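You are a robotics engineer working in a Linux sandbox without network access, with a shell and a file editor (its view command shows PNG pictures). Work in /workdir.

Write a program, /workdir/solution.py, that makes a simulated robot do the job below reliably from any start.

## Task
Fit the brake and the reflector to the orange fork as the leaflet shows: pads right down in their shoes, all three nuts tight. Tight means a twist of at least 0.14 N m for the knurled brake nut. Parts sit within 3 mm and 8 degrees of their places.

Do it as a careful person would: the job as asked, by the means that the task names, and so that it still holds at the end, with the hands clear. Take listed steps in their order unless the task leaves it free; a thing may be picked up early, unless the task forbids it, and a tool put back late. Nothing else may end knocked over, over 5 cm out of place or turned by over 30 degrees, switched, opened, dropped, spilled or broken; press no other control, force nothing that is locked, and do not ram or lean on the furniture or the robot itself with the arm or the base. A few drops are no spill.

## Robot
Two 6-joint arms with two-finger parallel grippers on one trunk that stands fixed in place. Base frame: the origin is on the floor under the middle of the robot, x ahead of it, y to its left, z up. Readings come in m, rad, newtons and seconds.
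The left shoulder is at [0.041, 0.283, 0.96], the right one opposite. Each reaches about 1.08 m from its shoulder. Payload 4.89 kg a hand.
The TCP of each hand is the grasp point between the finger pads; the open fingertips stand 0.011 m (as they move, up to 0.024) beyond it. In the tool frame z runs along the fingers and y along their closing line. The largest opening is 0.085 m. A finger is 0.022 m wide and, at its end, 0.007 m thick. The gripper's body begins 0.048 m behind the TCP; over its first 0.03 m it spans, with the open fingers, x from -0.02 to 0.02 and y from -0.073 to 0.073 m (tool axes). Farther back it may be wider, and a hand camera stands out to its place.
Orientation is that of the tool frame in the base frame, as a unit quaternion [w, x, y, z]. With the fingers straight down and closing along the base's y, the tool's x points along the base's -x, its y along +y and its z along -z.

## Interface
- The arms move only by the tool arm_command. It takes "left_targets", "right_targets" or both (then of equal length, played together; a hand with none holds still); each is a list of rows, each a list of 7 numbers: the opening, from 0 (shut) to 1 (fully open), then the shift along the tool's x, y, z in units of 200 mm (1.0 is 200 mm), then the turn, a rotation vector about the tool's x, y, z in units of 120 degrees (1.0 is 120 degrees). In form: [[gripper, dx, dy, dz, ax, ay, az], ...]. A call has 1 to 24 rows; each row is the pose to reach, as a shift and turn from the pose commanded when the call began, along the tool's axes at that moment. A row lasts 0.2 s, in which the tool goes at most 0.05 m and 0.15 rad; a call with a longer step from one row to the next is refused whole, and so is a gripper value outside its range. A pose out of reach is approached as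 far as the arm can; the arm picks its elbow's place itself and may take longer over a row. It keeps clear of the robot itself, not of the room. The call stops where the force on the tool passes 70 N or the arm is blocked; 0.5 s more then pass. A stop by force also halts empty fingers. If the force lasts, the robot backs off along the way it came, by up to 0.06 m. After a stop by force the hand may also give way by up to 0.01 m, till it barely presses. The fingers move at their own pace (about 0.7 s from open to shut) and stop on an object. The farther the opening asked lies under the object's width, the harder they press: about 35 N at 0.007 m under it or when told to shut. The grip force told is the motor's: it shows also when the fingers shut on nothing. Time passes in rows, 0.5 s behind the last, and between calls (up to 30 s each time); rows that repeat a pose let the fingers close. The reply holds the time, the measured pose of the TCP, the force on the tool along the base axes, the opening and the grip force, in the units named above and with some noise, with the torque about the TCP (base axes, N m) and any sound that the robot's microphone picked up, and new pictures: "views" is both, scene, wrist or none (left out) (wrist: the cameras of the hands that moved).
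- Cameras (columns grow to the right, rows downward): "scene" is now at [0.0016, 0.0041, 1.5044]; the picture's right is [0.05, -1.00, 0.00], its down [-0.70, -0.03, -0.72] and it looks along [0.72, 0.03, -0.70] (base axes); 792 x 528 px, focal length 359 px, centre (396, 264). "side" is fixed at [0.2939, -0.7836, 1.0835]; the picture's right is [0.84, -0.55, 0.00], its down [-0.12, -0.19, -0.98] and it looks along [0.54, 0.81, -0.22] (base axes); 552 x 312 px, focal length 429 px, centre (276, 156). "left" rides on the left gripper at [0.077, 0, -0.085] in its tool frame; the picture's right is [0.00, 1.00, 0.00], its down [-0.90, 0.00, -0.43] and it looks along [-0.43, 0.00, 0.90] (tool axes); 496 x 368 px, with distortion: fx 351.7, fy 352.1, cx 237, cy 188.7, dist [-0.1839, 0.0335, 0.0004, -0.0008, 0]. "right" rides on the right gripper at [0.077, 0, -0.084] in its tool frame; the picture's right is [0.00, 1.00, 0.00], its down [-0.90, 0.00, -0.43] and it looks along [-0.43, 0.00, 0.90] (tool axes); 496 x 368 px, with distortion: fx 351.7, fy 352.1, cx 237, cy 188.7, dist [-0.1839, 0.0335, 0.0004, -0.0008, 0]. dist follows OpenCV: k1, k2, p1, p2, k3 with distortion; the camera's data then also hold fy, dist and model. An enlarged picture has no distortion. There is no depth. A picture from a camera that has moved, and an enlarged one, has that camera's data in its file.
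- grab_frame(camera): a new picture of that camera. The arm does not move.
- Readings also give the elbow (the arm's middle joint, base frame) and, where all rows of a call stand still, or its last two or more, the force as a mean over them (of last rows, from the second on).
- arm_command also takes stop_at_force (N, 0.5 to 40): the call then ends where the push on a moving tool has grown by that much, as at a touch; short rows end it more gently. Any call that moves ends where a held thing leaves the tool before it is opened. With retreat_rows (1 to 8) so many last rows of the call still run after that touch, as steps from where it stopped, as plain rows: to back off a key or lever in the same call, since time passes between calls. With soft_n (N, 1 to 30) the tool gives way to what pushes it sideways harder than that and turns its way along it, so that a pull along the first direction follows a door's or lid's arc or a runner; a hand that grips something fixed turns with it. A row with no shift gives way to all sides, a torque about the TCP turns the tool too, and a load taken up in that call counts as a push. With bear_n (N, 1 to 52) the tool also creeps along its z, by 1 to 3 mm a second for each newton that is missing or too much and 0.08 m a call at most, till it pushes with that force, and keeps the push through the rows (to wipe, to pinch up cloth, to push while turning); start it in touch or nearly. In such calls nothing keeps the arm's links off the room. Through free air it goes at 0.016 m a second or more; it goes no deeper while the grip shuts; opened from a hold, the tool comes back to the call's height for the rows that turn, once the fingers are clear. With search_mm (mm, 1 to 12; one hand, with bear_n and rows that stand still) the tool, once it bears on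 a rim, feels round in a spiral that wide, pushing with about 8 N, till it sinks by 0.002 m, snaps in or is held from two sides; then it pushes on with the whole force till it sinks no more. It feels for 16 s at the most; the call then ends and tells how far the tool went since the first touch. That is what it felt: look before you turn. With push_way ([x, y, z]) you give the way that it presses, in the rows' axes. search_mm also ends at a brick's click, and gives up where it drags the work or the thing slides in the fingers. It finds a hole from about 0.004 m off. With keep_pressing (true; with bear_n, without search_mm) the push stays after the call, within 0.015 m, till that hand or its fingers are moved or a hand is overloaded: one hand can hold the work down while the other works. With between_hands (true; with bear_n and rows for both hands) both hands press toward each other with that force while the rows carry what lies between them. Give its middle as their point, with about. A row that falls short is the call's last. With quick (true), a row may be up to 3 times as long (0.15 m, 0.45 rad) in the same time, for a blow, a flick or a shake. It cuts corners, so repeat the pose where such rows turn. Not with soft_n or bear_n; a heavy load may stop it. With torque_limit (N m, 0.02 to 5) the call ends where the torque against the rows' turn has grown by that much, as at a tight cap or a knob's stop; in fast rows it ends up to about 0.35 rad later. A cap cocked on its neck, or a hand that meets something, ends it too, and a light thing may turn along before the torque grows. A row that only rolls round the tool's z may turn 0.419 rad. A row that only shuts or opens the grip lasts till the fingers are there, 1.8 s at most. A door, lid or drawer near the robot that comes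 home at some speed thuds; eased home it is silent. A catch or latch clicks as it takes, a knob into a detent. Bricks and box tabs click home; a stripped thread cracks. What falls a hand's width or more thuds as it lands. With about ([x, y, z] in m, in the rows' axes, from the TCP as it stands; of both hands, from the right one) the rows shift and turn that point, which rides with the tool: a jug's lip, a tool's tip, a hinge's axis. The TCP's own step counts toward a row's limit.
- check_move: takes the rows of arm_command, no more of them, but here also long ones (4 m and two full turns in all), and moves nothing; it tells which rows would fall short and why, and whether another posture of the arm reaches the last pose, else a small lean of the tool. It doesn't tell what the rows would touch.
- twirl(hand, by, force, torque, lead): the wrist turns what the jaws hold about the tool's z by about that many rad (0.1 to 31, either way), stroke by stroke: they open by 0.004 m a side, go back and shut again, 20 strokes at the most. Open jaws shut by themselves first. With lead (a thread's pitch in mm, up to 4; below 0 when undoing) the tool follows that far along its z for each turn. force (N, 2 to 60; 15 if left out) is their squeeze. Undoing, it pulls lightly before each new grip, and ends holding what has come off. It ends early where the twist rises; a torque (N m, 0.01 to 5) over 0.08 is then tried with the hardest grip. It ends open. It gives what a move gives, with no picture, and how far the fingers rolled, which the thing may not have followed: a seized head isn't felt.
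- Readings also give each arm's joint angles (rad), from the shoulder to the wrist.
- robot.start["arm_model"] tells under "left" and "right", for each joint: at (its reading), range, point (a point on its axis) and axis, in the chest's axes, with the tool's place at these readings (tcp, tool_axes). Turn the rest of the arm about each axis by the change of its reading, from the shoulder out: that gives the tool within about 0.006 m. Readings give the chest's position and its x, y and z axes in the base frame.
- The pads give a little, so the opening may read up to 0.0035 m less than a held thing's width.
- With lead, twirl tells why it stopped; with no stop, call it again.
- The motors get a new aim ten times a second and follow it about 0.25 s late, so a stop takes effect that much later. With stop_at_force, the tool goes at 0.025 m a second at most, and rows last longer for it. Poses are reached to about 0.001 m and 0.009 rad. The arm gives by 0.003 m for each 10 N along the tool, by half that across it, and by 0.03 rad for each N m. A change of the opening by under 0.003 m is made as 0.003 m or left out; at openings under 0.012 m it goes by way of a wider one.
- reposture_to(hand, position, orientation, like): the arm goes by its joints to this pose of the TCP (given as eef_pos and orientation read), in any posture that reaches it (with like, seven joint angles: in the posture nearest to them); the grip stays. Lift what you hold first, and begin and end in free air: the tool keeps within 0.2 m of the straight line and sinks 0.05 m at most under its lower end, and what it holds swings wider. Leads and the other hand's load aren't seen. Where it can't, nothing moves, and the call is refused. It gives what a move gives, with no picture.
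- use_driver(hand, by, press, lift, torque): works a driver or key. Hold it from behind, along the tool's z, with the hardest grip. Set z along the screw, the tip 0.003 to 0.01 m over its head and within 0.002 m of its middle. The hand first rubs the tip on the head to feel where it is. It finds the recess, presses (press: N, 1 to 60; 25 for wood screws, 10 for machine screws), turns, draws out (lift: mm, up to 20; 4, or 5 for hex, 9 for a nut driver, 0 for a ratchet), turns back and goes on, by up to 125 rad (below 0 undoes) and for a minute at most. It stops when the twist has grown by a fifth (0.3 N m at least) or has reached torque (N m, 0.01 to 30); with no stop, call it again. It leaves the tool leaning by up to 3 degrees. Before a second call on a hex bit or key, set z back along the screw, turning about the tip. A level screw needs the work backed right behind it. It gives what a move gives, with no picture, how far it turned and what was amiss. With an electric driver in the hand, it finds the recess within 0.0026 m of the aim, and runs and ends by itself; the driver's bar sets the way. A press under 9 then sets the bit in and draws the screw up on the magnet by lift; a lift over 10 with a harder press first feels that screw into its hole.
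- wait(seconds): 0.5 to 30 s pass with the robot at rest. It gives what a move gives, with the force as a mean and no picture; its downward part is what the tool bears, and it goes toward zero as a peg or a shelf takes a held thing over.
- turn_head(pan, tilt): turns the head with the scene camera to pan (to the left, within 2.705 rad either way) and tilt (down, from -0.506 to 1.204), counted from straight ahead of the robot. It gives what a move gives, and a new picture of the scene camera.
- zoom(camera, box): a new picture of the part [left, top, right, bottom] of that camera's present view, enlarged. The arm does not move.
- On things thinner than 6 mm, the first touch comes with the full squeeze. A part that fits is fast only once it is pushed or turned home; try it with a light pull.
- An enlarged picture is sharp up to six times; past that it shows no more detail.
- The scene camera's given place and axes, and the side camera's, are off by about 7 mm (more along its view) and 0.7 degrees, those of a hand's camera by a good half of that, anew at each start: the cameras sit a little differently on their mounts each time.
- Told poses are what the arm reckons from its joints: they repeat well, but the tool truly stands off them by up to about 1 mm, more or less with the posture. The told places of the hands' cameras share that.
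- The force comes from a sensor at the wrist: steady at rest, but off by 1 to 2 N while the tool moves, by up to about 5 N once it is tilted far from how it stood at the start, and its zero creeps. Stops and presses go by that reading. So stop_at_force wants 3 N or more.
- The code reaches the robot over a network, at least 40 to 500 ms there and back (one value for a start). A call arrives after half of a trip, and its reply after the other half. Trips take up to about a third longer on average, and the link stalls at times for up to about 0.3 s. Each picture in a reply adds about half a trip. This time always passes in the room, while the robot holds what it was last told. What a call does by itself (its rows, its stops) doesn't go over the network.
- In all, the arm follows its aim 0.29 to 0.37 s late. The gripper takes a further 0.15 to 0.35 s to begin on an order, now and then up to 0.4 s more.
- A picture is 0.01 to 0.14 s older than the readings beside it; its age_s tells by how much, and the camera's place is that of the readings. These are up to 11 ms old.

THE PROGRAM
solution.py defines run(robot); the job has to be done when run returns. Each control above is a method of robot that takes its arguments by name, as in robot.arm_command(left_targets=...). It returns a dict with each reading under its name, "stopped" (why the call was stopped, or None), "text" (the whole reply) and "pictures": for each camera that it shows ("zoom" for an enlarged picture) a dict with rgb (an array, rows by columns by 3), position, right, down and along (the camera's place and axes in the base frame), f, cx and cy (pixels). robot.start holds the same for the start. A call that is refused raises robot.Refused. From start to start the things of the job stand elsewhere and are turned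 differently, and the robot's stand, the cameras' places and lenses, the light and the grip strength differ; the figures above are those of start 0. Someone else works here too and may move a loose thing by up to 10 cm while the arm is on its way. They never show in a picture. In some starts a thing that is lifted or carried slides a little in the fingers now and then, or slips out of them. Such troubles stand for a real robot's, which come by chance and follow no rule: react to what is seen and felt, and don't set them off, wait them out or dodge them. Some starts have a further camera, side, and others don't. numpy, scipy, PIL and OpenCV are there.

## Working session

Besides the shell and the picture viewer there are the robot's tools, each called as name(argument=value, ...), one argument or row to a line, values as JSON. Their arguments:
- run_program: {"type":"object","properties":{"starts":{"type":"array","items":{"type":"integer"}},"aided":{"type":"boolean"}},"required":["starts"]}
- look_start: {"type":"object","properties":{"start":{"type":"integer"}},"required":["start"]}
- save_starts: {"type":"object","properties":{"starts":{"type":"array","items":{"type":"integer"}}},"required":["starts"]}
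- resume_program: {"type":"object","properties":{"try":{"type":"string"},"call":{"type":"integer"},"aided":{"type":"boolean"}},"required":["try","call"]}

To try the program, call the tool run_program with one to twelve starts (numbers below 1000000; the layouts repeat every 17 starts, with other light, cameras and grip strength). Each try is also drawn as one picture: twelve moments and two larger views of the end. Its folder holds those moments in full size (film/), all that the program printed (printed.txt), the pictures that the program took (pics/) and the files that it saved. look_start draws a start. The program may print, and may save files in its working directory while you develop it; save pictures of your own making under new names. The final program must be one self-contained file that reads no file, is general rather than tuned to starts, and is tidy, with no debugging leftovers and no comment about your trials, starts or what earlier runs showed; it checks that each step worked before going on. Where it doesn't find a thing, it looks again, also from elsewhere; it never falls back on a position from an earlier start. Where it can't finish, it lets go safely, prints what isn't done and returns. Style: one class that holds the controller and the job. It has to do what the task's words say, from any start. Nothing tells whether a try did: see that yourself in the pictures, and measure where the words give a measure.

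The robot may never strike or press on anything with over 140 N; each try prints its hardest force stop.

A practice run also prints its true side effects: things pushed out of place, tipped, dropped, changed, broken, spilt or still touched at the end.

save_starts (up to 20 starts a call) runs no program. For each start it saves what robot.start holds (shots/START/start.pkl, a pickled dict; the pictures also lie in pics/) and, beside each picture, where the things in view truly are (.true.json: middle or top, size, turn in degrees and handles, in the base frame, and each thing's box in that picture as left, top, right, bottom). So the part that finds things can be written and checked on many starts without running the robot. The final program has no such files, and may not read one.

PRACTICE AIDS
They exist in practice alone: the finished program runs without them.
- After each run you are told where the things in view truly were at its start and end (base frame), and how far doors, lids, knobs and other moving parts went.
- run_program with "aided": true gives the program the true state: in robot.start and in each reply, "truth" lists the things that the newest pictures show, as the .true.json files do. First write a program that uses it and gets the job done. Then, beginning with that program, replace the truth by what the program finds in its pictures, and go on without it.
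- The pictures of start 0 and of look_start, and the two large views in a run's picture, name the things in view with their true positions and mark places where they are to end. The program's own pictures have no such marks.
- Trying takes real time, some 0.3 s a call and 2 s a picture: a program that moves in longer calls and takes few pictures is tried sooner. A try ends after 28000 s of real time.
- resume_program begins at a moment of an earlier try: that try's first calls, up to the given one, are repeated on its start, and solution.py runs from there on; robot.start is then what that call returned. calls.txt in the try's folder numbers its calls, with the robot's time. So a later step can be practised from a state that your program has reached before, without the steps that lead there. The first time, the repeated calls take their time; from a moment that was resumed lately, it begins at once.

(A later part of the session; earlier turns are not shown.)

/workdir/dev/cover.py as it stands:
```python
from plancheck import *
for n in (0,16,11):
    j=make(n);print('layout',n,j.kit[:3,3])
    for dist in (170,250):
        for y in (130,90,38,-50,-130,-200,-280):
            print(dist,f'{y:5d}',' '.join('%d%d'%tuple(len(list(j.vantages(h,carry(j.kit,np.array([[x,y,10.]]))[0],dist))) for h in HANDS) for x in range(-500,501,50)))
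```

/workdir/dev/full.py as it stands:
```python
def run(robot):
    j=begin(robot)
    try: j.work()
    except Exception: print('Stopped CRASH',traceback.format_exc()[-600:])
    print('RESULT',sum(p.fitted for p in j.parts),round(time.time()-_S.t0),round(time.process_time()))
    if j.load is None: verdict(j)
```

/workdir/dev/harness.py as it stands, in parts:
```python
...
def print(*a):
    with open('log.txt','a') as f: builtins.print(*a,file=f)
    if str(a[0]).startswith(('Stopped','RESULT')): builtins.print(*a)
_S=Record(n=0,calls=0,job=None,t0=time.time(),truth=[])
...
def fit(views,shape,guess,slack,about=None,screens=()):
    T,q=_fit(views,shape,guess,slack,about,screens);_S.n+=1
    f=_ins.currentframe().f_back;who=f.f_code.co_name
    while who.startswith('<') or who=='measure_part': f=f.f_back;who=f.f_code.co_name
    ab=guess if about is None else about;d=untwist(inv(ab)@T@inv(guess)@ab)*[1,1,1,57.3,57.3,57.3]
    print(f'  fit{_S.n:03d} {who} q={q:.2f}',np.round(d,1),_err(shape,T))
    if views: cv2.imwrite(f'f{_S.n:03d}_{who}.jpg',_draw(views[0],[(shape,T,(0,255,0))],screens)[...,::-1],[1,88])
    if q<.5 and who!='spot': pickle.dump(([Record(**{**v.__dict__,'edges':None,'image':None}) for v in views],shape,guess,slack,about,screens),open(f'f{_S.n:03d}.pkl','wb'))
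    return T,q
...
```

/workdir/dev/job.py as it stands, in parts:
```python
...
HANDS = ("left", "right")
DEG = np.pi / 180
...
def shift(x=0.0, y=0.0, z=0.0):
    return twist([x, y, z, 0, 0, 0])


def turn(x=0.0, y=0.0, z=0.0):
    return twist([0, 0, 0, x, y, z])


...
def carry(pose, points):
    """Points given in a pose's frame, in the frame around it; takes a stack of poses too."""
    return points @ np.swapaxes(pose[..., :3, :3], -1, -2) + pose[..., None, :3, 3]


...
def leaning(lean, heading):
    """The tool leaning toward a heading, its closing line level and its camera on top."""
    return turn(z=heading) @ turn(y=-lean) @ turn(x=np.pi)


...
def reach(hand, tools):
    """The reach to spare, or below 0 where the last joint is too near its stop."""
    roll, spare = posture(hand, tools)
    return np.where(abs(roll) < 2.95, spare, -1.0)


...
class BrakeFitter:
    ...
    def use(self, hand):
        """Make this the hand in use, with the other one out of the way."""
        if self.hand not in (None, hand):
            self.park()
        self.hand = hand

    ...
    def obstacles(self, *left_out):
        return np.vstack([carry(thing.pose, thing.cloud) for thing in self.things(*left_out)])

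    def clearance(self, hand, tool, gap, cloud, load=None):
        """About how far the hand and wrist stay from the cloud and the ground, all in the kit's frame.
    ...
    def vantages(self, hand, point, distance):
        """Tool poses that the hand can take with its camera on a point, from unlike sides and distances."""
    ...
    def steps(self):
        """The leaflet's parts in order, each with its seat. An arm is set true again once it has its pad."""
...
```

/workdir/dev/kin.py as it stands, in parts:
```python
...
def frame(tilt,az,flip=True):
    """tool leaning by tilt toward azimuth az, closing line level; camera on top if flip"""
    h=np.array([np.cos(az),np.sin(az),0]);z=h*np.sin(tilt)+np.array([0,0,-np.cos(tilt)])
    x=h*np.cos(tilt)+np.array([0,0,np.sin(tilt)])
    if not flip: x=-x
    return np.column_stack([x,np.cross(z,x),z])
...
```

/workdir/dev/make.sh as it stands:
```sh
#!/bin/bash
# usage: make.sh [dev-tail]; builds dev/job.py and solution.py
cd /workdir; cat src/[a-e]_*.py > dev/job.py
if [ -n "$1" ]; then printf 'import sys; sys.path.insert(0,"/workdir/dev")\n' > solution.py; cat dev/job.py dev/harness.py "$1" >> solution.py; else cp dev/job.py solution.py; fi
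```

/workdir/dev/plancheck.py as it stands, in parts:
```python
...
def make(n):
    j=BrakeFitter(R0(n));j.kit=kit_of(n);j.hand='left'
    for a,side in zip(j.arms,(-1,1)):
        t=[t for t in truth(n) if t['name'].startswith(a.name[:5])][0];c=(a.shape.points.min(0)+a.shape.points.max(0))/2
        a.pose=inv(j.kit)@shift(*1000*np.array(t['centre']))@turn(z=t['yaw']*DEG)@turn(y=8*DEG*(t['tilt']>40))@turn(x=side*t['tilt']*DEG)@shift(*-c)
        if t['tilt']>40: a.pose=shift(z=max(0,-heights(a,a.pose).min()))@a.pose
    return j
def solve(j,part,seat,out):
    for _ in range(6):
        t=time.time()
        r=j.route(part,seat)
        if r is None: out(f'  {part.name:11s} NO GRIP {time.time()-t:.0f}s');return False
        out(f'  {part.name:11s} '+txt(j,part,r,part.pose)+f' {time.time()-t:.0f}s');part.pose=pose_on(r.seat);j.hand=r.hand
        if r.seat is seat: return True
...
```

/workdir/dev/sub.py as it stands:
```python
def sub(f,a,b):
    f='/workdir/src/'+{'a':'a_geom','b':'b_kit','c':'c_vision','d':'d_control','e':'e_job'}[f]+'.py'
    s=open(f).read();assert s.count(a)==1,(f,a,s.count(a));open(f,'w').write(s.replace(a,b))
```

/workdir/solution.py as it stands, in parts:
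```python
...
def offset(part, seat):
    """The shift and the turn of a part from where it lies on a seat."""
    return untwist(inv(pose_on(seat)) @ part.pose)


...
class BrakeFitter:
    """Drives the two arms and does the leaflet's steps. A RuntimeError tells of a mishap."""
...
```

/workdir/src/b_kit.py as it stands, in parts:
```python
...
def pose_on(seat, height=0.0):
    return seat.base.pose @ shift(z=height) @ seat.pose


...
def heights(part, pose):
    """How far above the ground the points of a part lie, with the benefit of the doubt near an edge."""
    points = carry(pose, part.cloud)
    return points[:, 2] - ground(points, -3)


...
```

```bash
cd /workdir/dev; python3 - <<'E'
from sub import sub
sub('d','''        """Tool poses that the hand can take with its camera on a point, from unlike sides and distances."""
        side, cloud = (-1 if hand == "left" else 1), self.obstacles()
        for lean, heading, farther in ((25, 40, 0.2), (50, 35, -0.1), (45, 100, 0.15), (-5, 100, -0.1), (-5, 35, 0.1),
                                       (62, 70, 0.1), (62, 35, 0.25), (45, 65, -0.1), (25, 75, 0)):
            pose = leaning(lean * DEG, side * heading * DEG)
            pose = shift(*point - (pose @ self.eye[hand] @ shift(z=distance * (1 + farther)))[:3, 3]) @ pose
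            if reach(hand, pose) > 4 and self.clearance(hand, inv(self.kit) @ pose, 85, cloud) > 20:
                yield pose
''','''        """Tool poses that the hand can take with its camera on a point, from unlike sides, and farther off at need."""
        side, cloud, unused = (-1 if hand == "left" else 1), self.obstacles(), list(VANTAGES)
        for back in (0, 50, 110, 180):
            for lean, heading, farther in list(unused):
                pose = leaning(lean * DEG, side * heading * DEG)
                pose = shift(*point - (pose @ self.eye[hand] @ shift(z=distance * (1 + farther) + back))[:3, 3]) @ pose
                if reach(hand, pose) > 4 and self.clearance(hand, inv(self.kit) @ pose, 85, cloud) > 20:
                    unused.remove((lean, heading, farther))
                    yield pose
''')
sub('a','''SHOULDERS = {''','''# From where a hand looks at things: its lean and inward heading in degrees, and the share added to the distance.
VANTAGES = [(25, 40, 0.2), (50, 35, -0.1), (45, 100, 0.15), (-5, 100, -0.1), (-5, 35, 0.1), (62, 70, 0.1),
            (62, 35, 0.25), (45, 65, -0.1), (25, 75, 0), (55, 5, 0), (75, 50, 0.1)]
SHOULDERS = {''')
sub('e','''        """Use the hand that can look at a point of the kit's frame from the most sides."""
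        point = carry(self.kit, point[None])[0]
        self.use(max(HANDS, key=lambda hand: len(list(self.vantages(hand, point, 220))) + 2 * (hand == self.hand)))
''','''        """Change hands if the other one is much nearer to a point of the kit's frame."""
        point = carry(self.kit, point[None])[0]
        self.use(min(HANDS, key=lambda hand: norm(point - SHOULDERS[hand]) + 100 * (hand != self.hand)))
''')
E
./make.sh; python3 cover.py | grep -v "^250"
```

```text
layout 0 [885. -35. 739.]
170   130 00 10 10 10 31 42 42 55 56 55 65 65 46 26 25 15 05 05 05 05 04
170    90 00 10 11 21 52 53 64 75 77 67 76 56 46 46 37 26 16 05 06 05 05
170    38 10 21 21 43 63 73 85 85 88 88 87 78 58 49 37 38 17 18 18 07 07
170   -50 31 32 43 53 73 85 107 107 108 1010 911 710 710 59 59 39 39 310 210 18 18
170  -130 32 43 64 65 75 85 95 108 118 1111 911 811 710 59 59 59 59 310 210 211 110
170  -200 33 44 75 65 75 95 96 117 118 1110 811 811 79 69 59 59 510 511 411 311 411
170  -280 37 57 76 85 86 96 96 107 117 108 810 711 610 69 610 610 511 611 711 611 511
layout 16 [935. 165. 739.]
170   130 10 10 10 20 30 30 20 40 40 51 53 54 55 44 34 44 34 14 03 03 03
170    90 10 10 20 30 50 50 50 50 51 63 63 65 66 55 65 65 35 25 24 04 04
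170    38 10 20 40 60 70 70 71 61 62 73 74 75 67 67 76 67 46 46 35 25 15
170   -50 20 30 70 70 81 101 92 93 93 93 106 97 98 99 98 79 610 510 39 37 36
170  -130 30 50 71 81 101 102 103 93 95 95 106 107 118 1111 1111 810 710 59 59 59 38
170  -200 40 62 71 83 102 103 104 95 95 95 96 108 118 1111 911 811 710 69 59 59 510
170  -280 40 62 84 84 115 116 115 115 96 96 96 107 118 108 811 711 69 69 69 59 510
layout 11 [985.  15. 739.]
170   130 00 10 00 00 20 20 20 31 33 33 33 33 43 03 02 02 02 02 02 03 03
170    90 00 10 00 20 30 30 41 52 54 55 44 44 55 45 15 04 05 03 02 03 03
170    38 10 10 20 20 40 41 53 63 65 66 55 66 66 46 36 25 05 05 05 05 05
170   -50 20 20 41 51 72 63 83 74 75 77 78 87 67 57 48 37 37 18 18 07 07
170  -130 31 41 61 73 73 83 93 107 107 108 109 910 710 710 510 39 39 39 210 110 19
170  -200 31 42 63 73 84 95 95 95 107 118 1111 1111 810 710 59 59 59 39 310 210 110
170  -280 33 42 74 85 85 95 96 96 107 118 1110 811 811 79 69 59 59 510 510 411 311
```

```bash
cd /workdir/dev; time python3 dropcheck.py 16,11 13 10; grep -n "reflector" ../runs/028_start67/log.txt | grep -v "fit[0-9]" | head -20 | cut -c1-200
```

```text
(16, 13) steps [1, 3, 2, 3] max 16s FAIL ['s0 lie0 [148, -8] hd85', 's1 lie3 [183, 5] hd37', 's2 lie0 [160, 12] hd119', 's3 lie3 [155, 12] hd146', 's6 lie0 [267, 28] hd110', 's7 lie3 [160, -13] hd-161']
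(11, 13) steps [2, 2, 3, 2] max 8s FAIL ['s1 lie3 [132, 18] hd-161', 's4 lie0 [144, 31] hd99', 's5 lie3 [143, -29] hd-121', 's7 lie3 [173, 25] hd-165', 's8 lie0 [252, 5] hd-84', 's9 lie3 [171, -8] hd-154']
407:878 t=1768 route reflector: cost 1.29 right w52 seat fork g[36.  0.  7.] [lean 38 az 90 camz 0.6 spare 50][lean 38 az 90 camz 0.6 spare 13] (0s)
410:889 t=1794 take reflector:  gap 51.9 F [0.4 0.4 0.6] (28s)
412:890 t=1796 TROUBLE in slide: the reflector is not where it should be
431:902 t=1814 spot reflector: 2 found gap 84.8 F [ 0.1  0.6 -0.1] (4s)
432:902 t=1814 spot reflector: 0 found gap 84.8 F [ 0.1  0.6 -0.1] (0s)
433:902 t=1814 confirm reflector: False gap 84.8 F [ 0.1  0.6 -0.1] (0s)
434:902 t=1814 spot reflector: 0 found gap 84.8 F [ 0.1  0.6 -0.1] (0s)
435:902 t=1814 confirm reflector: False gap 84.8 F [ 0.1  0.6 -0.1] (0s)
448:908 t=1828 spot reflector: 1 found gap 84.8 F [-0.1  1.   0.6] (4s)
449:908 t=1828 spot reflector: 0 found gap 84.8 F [-0.1  1.   0.6] (0s)
450:908 t=1828 confirm reflector: False gap 84.8 F [-0.1  1.   0.6] (0s)
465:914 t=1842 spot reflector: 2 found gap 84.8 F [0.6 0.1 0. ] (4s)
466:914 t=1842 spot reflector: 0 found gap 84.8 F [0.6 0.1 0. ] (0s)
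467:914 t=1842 confirm reflector: False gap 84.8 F [0.6 0.1 0. ] (0s)
468:914 t=1842 spot reflector: 0 found gap 84.8 F [0.6 0.1 0. ] (0s)
469:914 t=1842 confirm reflector: False gap 84.8 F [0.6 0.1 0. ] (0s)
482:916 t=1851 spot reflector: 3 found gap 84.8 F [0.2 1.6 0. ] (1s)
483:916 t=1851 spot reflector: 0 found gap 84.8 F [0.2 1.6 0. ] (0s)
484:916 t=1851 confirm reflector: False gap 84.8 F [0.2 1.6 0. ] (0s)
485:916 t=1851 spot reflector: 0 found gap 84.8 F [0.2 1.6 0. ] (0s)
real	0m33.475s
user	1m5.245s
sys	0m0.164s
```

```bash
cd /workdir/runs; for d in 02[578]_*; do grep -B3 "TROUBLE in \(slide\|line_up\|insert\).*not where" $d/log.txt | grep "TROUBLE\|SOUND\|STOP" | cut -c1-130 | sed "s/^/$d /" | head -8; done; cat > /workdir/dev/r67.py <<'E'
from plancheck import *
j=make(16);st=j.steps()
for part,seat in st[:13]: part.pose=pose_on(seat)
part,seat=st[13];home=part.pose
for dx,dy,yaw,tilt in ((0,38,0,14),(0,38,30,14),(-10,38,-30,14),(0,-38,20,-14),(0,10,40,0),(20,0,80,0),(0,0,170,0)):
    P=shift(365+dx,dy,9 if tilt else 14)@turn(x=-tilt*DEG)@turn(z=yaw*DEG)@inv(part.middle);P=shift(z=max(0,-heights(part,P).min()))@P;part.pose=P;j.hand='right'
    print(dx,dy,yaw,tilt);solve(j,part,seat,print)
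E
cd /workdir/dev; python3 r67.py
```

```text
025_start215   STOP call 106: stopped in row 5 (right hand): the held thing left the tool; the commanded pose is now the measured one
025_start215 106 t=213 TROUBLE in line_up: the clamp arm is not where it should be
025_start215   STOP call 184: stopped in row 9 (left hand): the held thing left the tool; the commanded pose is now the measured one
025_start215 184 t=371 TROUBLE in line_up: the cradle arm is not where it should be
025_start35   STOP call 94: stopped in row 4 (left hand): the held thing left the tool; the commanded pose is now the measured one
025_start35 94 t=188 TROUBLE in line_up: the cradle arm is not where it should be
025_start53   STOP call 505: stopped in row 10 (left hand): the held thing left the tool; the commanded pose is now the measured one
025_start53   SOUND call 505: None
025_start53 505 t=913 TROUBLE in line_up: the nut is not where it should be
025_start71   STOP call 384: stopped in row 5 (left hand): the held thing left the tool; the commanded pose is now the measured one
025_start71 384 t=827 TROUBLE in line_up: the booster is not where it should be
025_start71   STOP call 418: stopped in row 4 (left hand): the held thing left the tool; the commanded pose is now the measured one
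025_start71 418 t=895 TROUBLE in line_up: the booster is not where it should be
025_start71   STOP call 452: stopped in row 6 (left hand): the held thing left the tool; the commanded pose is now the measured one
025_start71 452 t=963 TROUBLE in line_up: the booster is not where it should be
027_start20   STOP call 57: stopped in row 6 (right hand): the held thing left the tool; the commanded pose is now the measured one
027_start20 57 t=116 TROUBLE in line_up: the reflector is not where it should be
027_start20 97 t=182 TROUBLE in line_up: the reflector is not where it should be
027_start20 269 t=508 TROUBLE in line_up: the reflector is not where it should be
027_start20 333 t=608 TROUBLE in line_up: the nut is not where it should be
027_start20 393 t=708 TROUBLE in line_up: the nut is not where it should be
027_start20 421 t=751 TROUBLE in line_up: the nut is not where it should be
027_start20   SOUND call 715: None
027_start28   SOUND call 57: None
027_start28 58 t=126 TROUBLE in line_up: the washer is not where it should be
027_start28   STOP call 81: stopped in row 9 (left hand): the force on the tool changed by as much as was asked; the commanded pose now li
027_start28   STOP call 83: stopped in row 4 (left hand): the held thing left the tool; the commanded pose is now the measured one
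027_start28 83 t=175 TROUBLE in slide: the washer is not where it should be
027_start28   STOP call 106: stopped in row 9 (left hand): the force on the tool changed by as much as was asked; the commanded pose now li
027_start28 108 t=225 TROUBLE in slide: the washer is not where it should be
027_start28   STOP call 131: stopped in row 9 (left hand): the force on the tool changed by as much as was asked; the commanded pose now li
027_start29 59 t=131 TROUBLE in line_up: the reflector is not where it should be
027_start29 147 t=347 TROUBLE in line_up: the reflector is not where it should be
027_start29   SOUND call 467: None
027_start29 468 t=1025 TROUBLE in line_up: the nut is not where it should be
027_start29   SOUND call 608: None
027_start29 609 t=1301 TROUBLE in line_up: the nut is not where it should be
027_start29 643 t=1365 TROUBLE in line_up: the nut is not where it should be
027_start31   SOUND call 57: None
027_start31 58 t=118 TROUBLE in line_up: the washer is not where it should be
027_start31 96 t=198 TROUBLE in line_up: the washer is not where it should be
027_start31 241 t=514 TROUBLE in slide: the washer is not where it should be
027_start31   SOUND call 395: None
027_start31 396 t=847 TROUBLE in line_up: the sleeve is not where it should be
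027_start31   SOUND call 466: None
027_start31 467 t=983 TROUBLE in line_up: the sleeve is not where it should be
027_start39   SOUND call 57: None
027_start39 58 t=126 TROUBLE in line_up: the clamp arm is not where it should be
027_start39   SOUND call 160: None
027_start39 161 t=332 TROUBLE in line_up: the cradle arm is not where it should be
027_start39   SOUND call 234: None
027_start39 235 t=464 TROUBLE in line_up: the pad is not where it should be
027_start39   SOUND call 364: None
027_start39 365 t=709 TROUBLE in line_up: the pad is not where it should be
027_start42 60 t=119 TROUBLE in line_up: the clamp arm is not where it should be
027_start42   STOP call 131: stopped in row 5 (left hand): the held thing left the tool; the commanded pose is now the measured one
027_start42 131 t=271 TROUBLE in line_up: the cradle arm is not where it should be
027_start42 170 t=340 TROUBLE in line_up: the cradle arm is not where it should be
027_start42   STOP call 237: stopped in row 10 (left hand): the held thing left the tool; the commanded pose is now the measured one
027_start42   SOUND call 237: None
027_start42 237 t=464 TROUBLE in line_up: the cradle arm is not where it should be
027_start42   SOUND call 309: None
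027_start45 61 t=133 TROUBLE in line_up: the clamp arm is not where it should be
027_start45   SOUND call 163: None
027_start45 164 t=343 TROUBLE in line_up: the cradle arm is not where it should be
027_start45   STOP call 228: stopped in row 4 (right hand): the held thing left the tool; the commanded pose is now the measured one
027_start45 228 t=465 TROUBLE in line_up: the cradle arm is not where it should be
027_start45   SOUND call 325: None
027_start45 326 t=656 TROUBLE in line_up: the pad is not where it should be
027_start45   SOUND call 388: None
027_start49   SOUND call 57: None
027_start49 58 t=127 TROUBLE in line_up: the washer is not where it should be
027_start49   SOUND call 96: None
027_start49 97 t=203 TROUBLE in line_up: the washer is not where it should be
027_start49   SOUND call 162: None
027_start49 163 t=342 TROUBLE in line_up: the sleeve is not where it should be
027_start49 198 t=416 TROUBLE in slide: the sleeve is not where it should be
027_start49 234 t=493 TROUBLE in line_up: the sleeve is not where it should be
027_start62   SOUND call 59: None
027_start62 60 t=128 TROUBLE in line_up: the reflector is not where it should be
027_start62 405 t=752 TROUBLE in line_up: the nut is not where it should be
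027_start62 485 t=889 TROUBLE in line_up: the nut is not where it should be
027_start62 549 t=1000 TROUBLE in line_up: the nut is not where it should be
027_start62   STOP call 629: stopped in row 8 (right hand): the force on the tool changed by as much as was asked; the commanded pose now l
027_start62   STOP call 631: stopped in row 3 (right hand): the held thing left the tool; the commanded pose is now the measured one
027_start62 631 t=1130 TROUBLE in slide: the nut is not where it should be
027_start63   SOUND call 58: None
027_start63 59 t=121 TROUBLE in line_up: the clamp arm is not where it should be
027_start63   SOUND call 221: None
027_start63 222 t=431 TROUBLE in line_up: the cradle arm is not where it should be
027_start63   SOUND call 401: None
027_start63 402 t=720 TROUBLE in line_up: the pad is not where it should be
027_start63   SOUND call 569: None
027_start63 570 t=1010 TROUBLE in line_up: the pad is not where it should be
027_start64 60 t=126 TROUBLE in line_up: the washer is not where it should be
027_start64   SOUND call 131: None
027_start64 132 t=281 TROUBLE in line_up: the washer is not where it should be
027_start64 208 t=455 TROUBLE in slide: the washer is not where it should be
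027_start64   STOP call 239: stopped in row 9 (left hand): the force on the tool changed by as much as was asked; the commanded pose now li
027_start64   STOP call 241: stopped in row 4 (left hand): the held thing left the tool; the commanded pose is now the measured one
027_start64 241 t=530 TROUBLE in slide: the washer is not where it should be
027_start64   STOP call 272: stopped in row 9 (left hand): the force on the tool changed by as much as was asked; the commanded pose now li
028_start179   STOP call 307: stopped in row 18 (left hand): the held thing left the tool; the commanded pose is now the measured one
028_start179 307 t=684 TROUBLE in line_up: the washer is not where it should be
028_start179   STOP call 338: stopped in row 9 (left hand): the force on the tool changed by as much as was asked; the commanded pose now li
028_start179   STOP call 340: stopped in row 4 (left hand): the held thing left the tool; the commanded pose is now the measured one
028_start179 340 t=761 TROUBLE in slide: the washer is not where it should be
028_start179   STOP call 414: stopped in row 9 (left hand): the force on the tool changed by as much as was asked; the commanded pose now li
028_start179   STOP call 416: stopped in row 3 (left hand): the held thing left the tool; the commanded pose is now the measured one
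028_start179 416 t=953 TROUBLE in slide: the washer is not where it should be
028_start21   STOP call 65: stopped in row 3 (left hand): the held thing left the tool; the commanded pose is now the measured one
028_start21 65 t=139 TROUBLE in line_up: the clamp arm is not where it should be
028_start21   STOP call 227: stopped in row 6 (left hand): the held thing left the tool; the commanded pose is now the measured one
028_start21   SOUND call 227: None
028_start21 227 t=459 TROUBLE in line_up: the pad is not where it should be
028_start21   STOP call 742: stopped in row 5 (right hand): the held thing left the tool; the commanded pose is now the measured one
028_start21 742 t=1600 TROUBLE in line_up: the reflector is not where it should be
028_start27   STOP call 843: stopped in row 5 (right hand): the held thing left the tool; the commanded pose is now the measured one
028_start27   SOUND call 843: None
028_start27 843 t=1976 TROUBLE in line_up: the reflector is not where it should be
028_start48   STOP call 134: stopped in row 13 (left hand): the held thing left the tool; the commanded pose is now the measured one
028_start48   SOUND call 134: None
028_start48 134 t=270 TROUBLE in line_up: the pad is not where it should be
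028_start53   STOP call 101: stopped in row 4 (left hand): the held thing left the tool; the commanded pose is now the measured one
028_start53 101 t=209 TROUBLE in line_up: the cradle arm is not where it should be
028_start67   STOP call 890: stopped in row 4 (right hand): the held thing left the tool; the commanded pose is now the measured one
028_start67 890 t=1796 TROUBLE in slide: the reflector is not where it should be
0 38 0 14
  reflector   3.66 r w36 fork [l1 az-0 c-0.0 sp6][l15 az0 c-0.3 sp33][ 46. -19.   7.] 0s
0 38 30 14
  reflector   4.11 r w36 fork [l19 az50 c0.3 sp30][l30 az0 c0.5 sp48][46. 20.  9.] 1s
-10 38 -30 14
  reflector   1.05 r w36 fork [l19 az-50 c0.3 sp33][l30 az0 c0.5 sp88][ 46. -24.   3.] 0s
0 -38 20 -14
  reflector   2.01 r w36 fork [l43 az14 c0.7 sp218][l30 az0 c0.5 sp75][ 46. -10.   9.] 0s
0 10 40 0
  reflector   2.74 r w36 fork [l15 az40 c0.3 sp76][l15 az0 c0.3 sp22][46. -8. 12.] 1s
20 0 80 0
  reflector   3.60 r w36 fork [l30 az80 c0.5 sp61][l30 az0 c0.5 sp44][46. 24.  9.] 1s
0 0 170 0
  reflector   1.71 r w52 board [l15 az80 c0.3 sp47][l15 az-135 c0.3 sp113][50. -0.  8.] 3s
  reflector   1.90 r w52 fork [l52 az45 c0.8 sp320][l52 az90 c0.8 sp26][38.  0. 12.] 0s
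```

```bash
cd /workdir/dev; df -h /workdir | tail -1; du -sh ../runs; python3 - <<'E'
s=open('harness.py').read()
s=s.replace("if q<.5 and who!='spot': pickle","if who=='measure_load': _S.ml=not getattr(_S,'ml',False)\n    if (_S.ml if who=='measure_load' else q<.5 and who!='measure_loose'): pickle")
open('harness.py','w').write(s)
E
cat > quick.py <<'E'
def _screw(s,nut,seat):
    seat.pose=seat.pose@shift(z=offset(nut,seat)[2]);nut.twist=1;return True
BrakeFitter.screw=_screw
E
cat full.py >> quick.py; ./make.sh dev/quick.py; python3 -c "import ast;ast.parse(open('/workdir/solution.py').read())"; python3 plancheck.py 0 11 16 | cut -c1-150
```

```text
/dev/vda        252G   21G   61G  26% /
19G	../runs
START 0 [885. -35. 739.]
  clamp arm   0.70 l w18 rest [l10 az51 c0.1 sp35][l60 az0 c0.9 sp38][ 30. -22.   2.] 1s
  clamp arm   0.43 l w18 fork [l38 az0 c0.6 sp33][l38 az0 c0.6 sp69][ 30. -23.   9.] 0s
  cradle arm  3.24 r w23 fork [l55 az112 c0.5 sp40][l0 az-120 c-0.0 sp38][-7.  4. 14.] 1s
  pad         0.92 r w12.0 clamp arm [l8 az180 c0.1 sp39][l8 az-0 c0.1 sp35][ 0.  3. 58.] 0s
  pad         0.56 r w7.9 cradle arm [l0 az-90 c-0.0 sp101][l0 az-90 c-0.0 sp37][ 6.  0. 59.] 0s
  washer      0.49 r w18 fork [l30 az-75 c0.5 sp90][l30 az75 c0.5 sp45][-0.  4.  6.] 1s
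  washer      0.49 r w18 fork [l30 az157 c0.5 sp81][l30 az82 c0.5 sp112][-0. -4.  6.] 1s
  sleeve      0.53 r w14 fork [l23 az150 c0.4 sp45][l22 az-23 c0.4 sp31][-0.  5. 13.] 3s
  sleeve      0.53 r w14 fork [l23 az-82 c0.4 sp80][l22 az-23 c0.4 sp104][-0.  5. 13.] 4s
  booster     1.89 l w18.5 fork [l38 az-90 c0.6 sp149][l38 az-90 c0.6 sp79][ 34. -50.  11.] 1s
  nut         0.30 l w18 fork [l30 az15 c0.5 sp157][l30 az-38 c0.5 sp56][-0. -4. 12.] 1s
     strokes left swing 40 lean 24 az -30 camz -0.4 spare 37 0s
  nut         0.27 l w18 fork [l22 az-98 c0.4 sp108][l22 az45 c0.4 sp31][-0.  0.  9.] 1s
     strokes left swing 40 lean 0 az -180 camz 0.0 spare 7 1s
  reflector   0.88 r w52 fork [l30 az90 c0.5 sp92][l30 az90 c0.5 sp93][36.  0.  6.] 0s
  nut         0.27 r w18 fork [l22 az-165 c0.4 sp112][l22 az75 c0.4 sp107][-0.  0.  9.] 1s
     strokes right swing 40 lean 6 az 90 camz 0.1 spare 63 1s
START 11 [985.  15. 739.]
  clamp arm   0.91 r w18 fork [l10 az91 c-0.1 sp231][l38 az0 c0.6 sp23][ 30. -23.   3.] 0s
  cradle arm  0.51 l w18 board [l29 az74 c0.5 sp168][l28 az-135 c0.5 sp105][30. 19.  6.] 4s
  cradle arm  1.26 l w18 rest [l40 az45 c-0.6 sp263][l15 az180 c0.3 sp31][30. 24.  5.] 2s
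  cradle arm  1.45 l w23 fork [l45 az-75 c0.7 sp175][l45 az-75 c0.7 sp52][ 3.  1. 14.] 0s
  pad         0.15 l w7.9 pocket [l15 az90 c0.3 sp111][l15 az-90 c0.3 sp153][-0.  0. 53.] 1s
  pad         1.90 r w12.0 clamp arm [l52 az-0 c0.8 sp79][l52 az-0 c0.8 sp42][-0. -6. 63.] 0s
  pad         1.97 r w12.0 cradle arm [l22 az0 c0.4 sp68][l22 az0 c0.4 sp17][ 0. -5. 60.] 0s
  washer      0.72 r w18 fork [l52 az-23 c0.8 sp104][l52 az38 c0.8 sp26][-0.  2.  7.] 0s
  washer      0.49 r w18 fork [l30 az-23 c0.5 sp122][l30 az0 c0.5 sp39][-0.  4.  6.] 1s
  sleeve      1.00 r w14 fork [l52 az-15 c0.8 sp81][l52 az37 c0.8 sp26][-0. -2. 15.] 2s
  sleeve      0.62 r w14 fork [l30 az52 c0.5 sp117][l30 az-0 c0.5 sp39][-0. -4. 14.] 3s
  booster     3.50 l w18.5 fork [l38 az-75 c0.6 sp85][l38 az-75 c0.6 sp29][ 47. -47.  15.] 1s
  nut         0.95 l w18 fork [l52 az15 c0.8 sp132][l52 az-30 c0.8 sp42][-0. -3. 13.] 0s
     strokes left swing 35 lean 54 az -25 camz -0.8 spare 43 0s
  nut         0.30 l w18 fork [l30 az-75 c0.5 sp96][l30 az-30 c0.5 sp65][-0.  4. 12.] 1s
     strokes left swing 40 lean 24 az -25 camz -0.4 spare 44 0s
  reflector   3.74 r w36 fork [l15 az0 c-0.3 sp82][l15 az0 c-0.3 sp43][ 46. -19.   7.] 1s
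  nut         0.28 r w18 fork [l30 az82 c0.5 sp162][l30 az60 c0.5 sp37][-0. -4. 10.] 1s
     strokes right swing 35 lean 48 az 50 camz -0.7 spare 89 0s
START 16 [935. 165. 739.]
  clamp arm   3.47 r w18 fork [l12 az-6 c-0.2 sp239][l52 az0 c0.8 sp3][ 30. -19.  22.] 1s
  cradle arm  1.50 l w18 rest [l26 az175 c-0.4 sp127][l30 az180 c0.5 sp14][ 30.  24. -16.] 3s
  cradle arm  0.94 l w23 fork [l15 az-90 c0.3 sp165][l15 az-90 c0.3 sp64][ 5. -0. 12.] 0s
  pad         1.99 l w7.9 clamp arm [l52 az90 c0.8 sp164][l52 az-90 c0.8 sp27][-1.  0. 67.] 0s
  pad         0.93 l w7.9 cradle arm [l15 az-90 c0.3 sp218][l15 az-90 c0.3 sp32][ 5. -0. 60.] 0s
  washer      0.49 l w18 fork [l30 az-165 c0.5 sp85][l30 az-60 c0.5 sp53][-0.  4.  6.] 1s
  washer      0.49 l w18 fork [l30 az-165 c0.5 sp75][l30 az-75 c0.5 sp110][-0.  4.  6.] 1s
  sleeve      0.54 l w14 fork [l22 az150 c0.4 sp56][l22 az15 c0.4 sp44][-0. -5. 13.] 3s
  sleeve      0.54 l w14 fork [l22 az-172 c0.4 sp47][l22 az15 c0.4 sp124][-0. -5. 13.] 3s
  booster     1.57 l w18.5 fork [l38 az-90 c0.6 sp57][l38 az-90 c0.6 sp86][ 34. -50.  11.] 1s
  nut         0.27 l w18 fork [l22 az-165 c0.4 sp59][l22 az-23 c0.4 sp60][-0.  0.  9.] 1s
     strokes left swing 40 lean 18 az -15 camz -0.3 spare 40 0s
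  nut         0.27 l w18 fork [l22 az-165 c0.4 sp42][l22 az45 c0.4 sp87][-0.  0.  9.] 1s
     strokes left swing 40 lean 0 az -180 camz 0.0 spare 41 0s
  reflector   1.33 r w52 fork [l38 az90 c0.6 sp49][l38 az90 c0.6 sp12][36.  0.  7.] 0s
  nut         0.29 r w18 fork [l30 az-23 c0.5 sp152][l30 az68 c0.5 sp28][-0.  4. 10.] 1s
     strokes right swing 35 lean 48 az 50 camz -0.7 spare 89 0s
```

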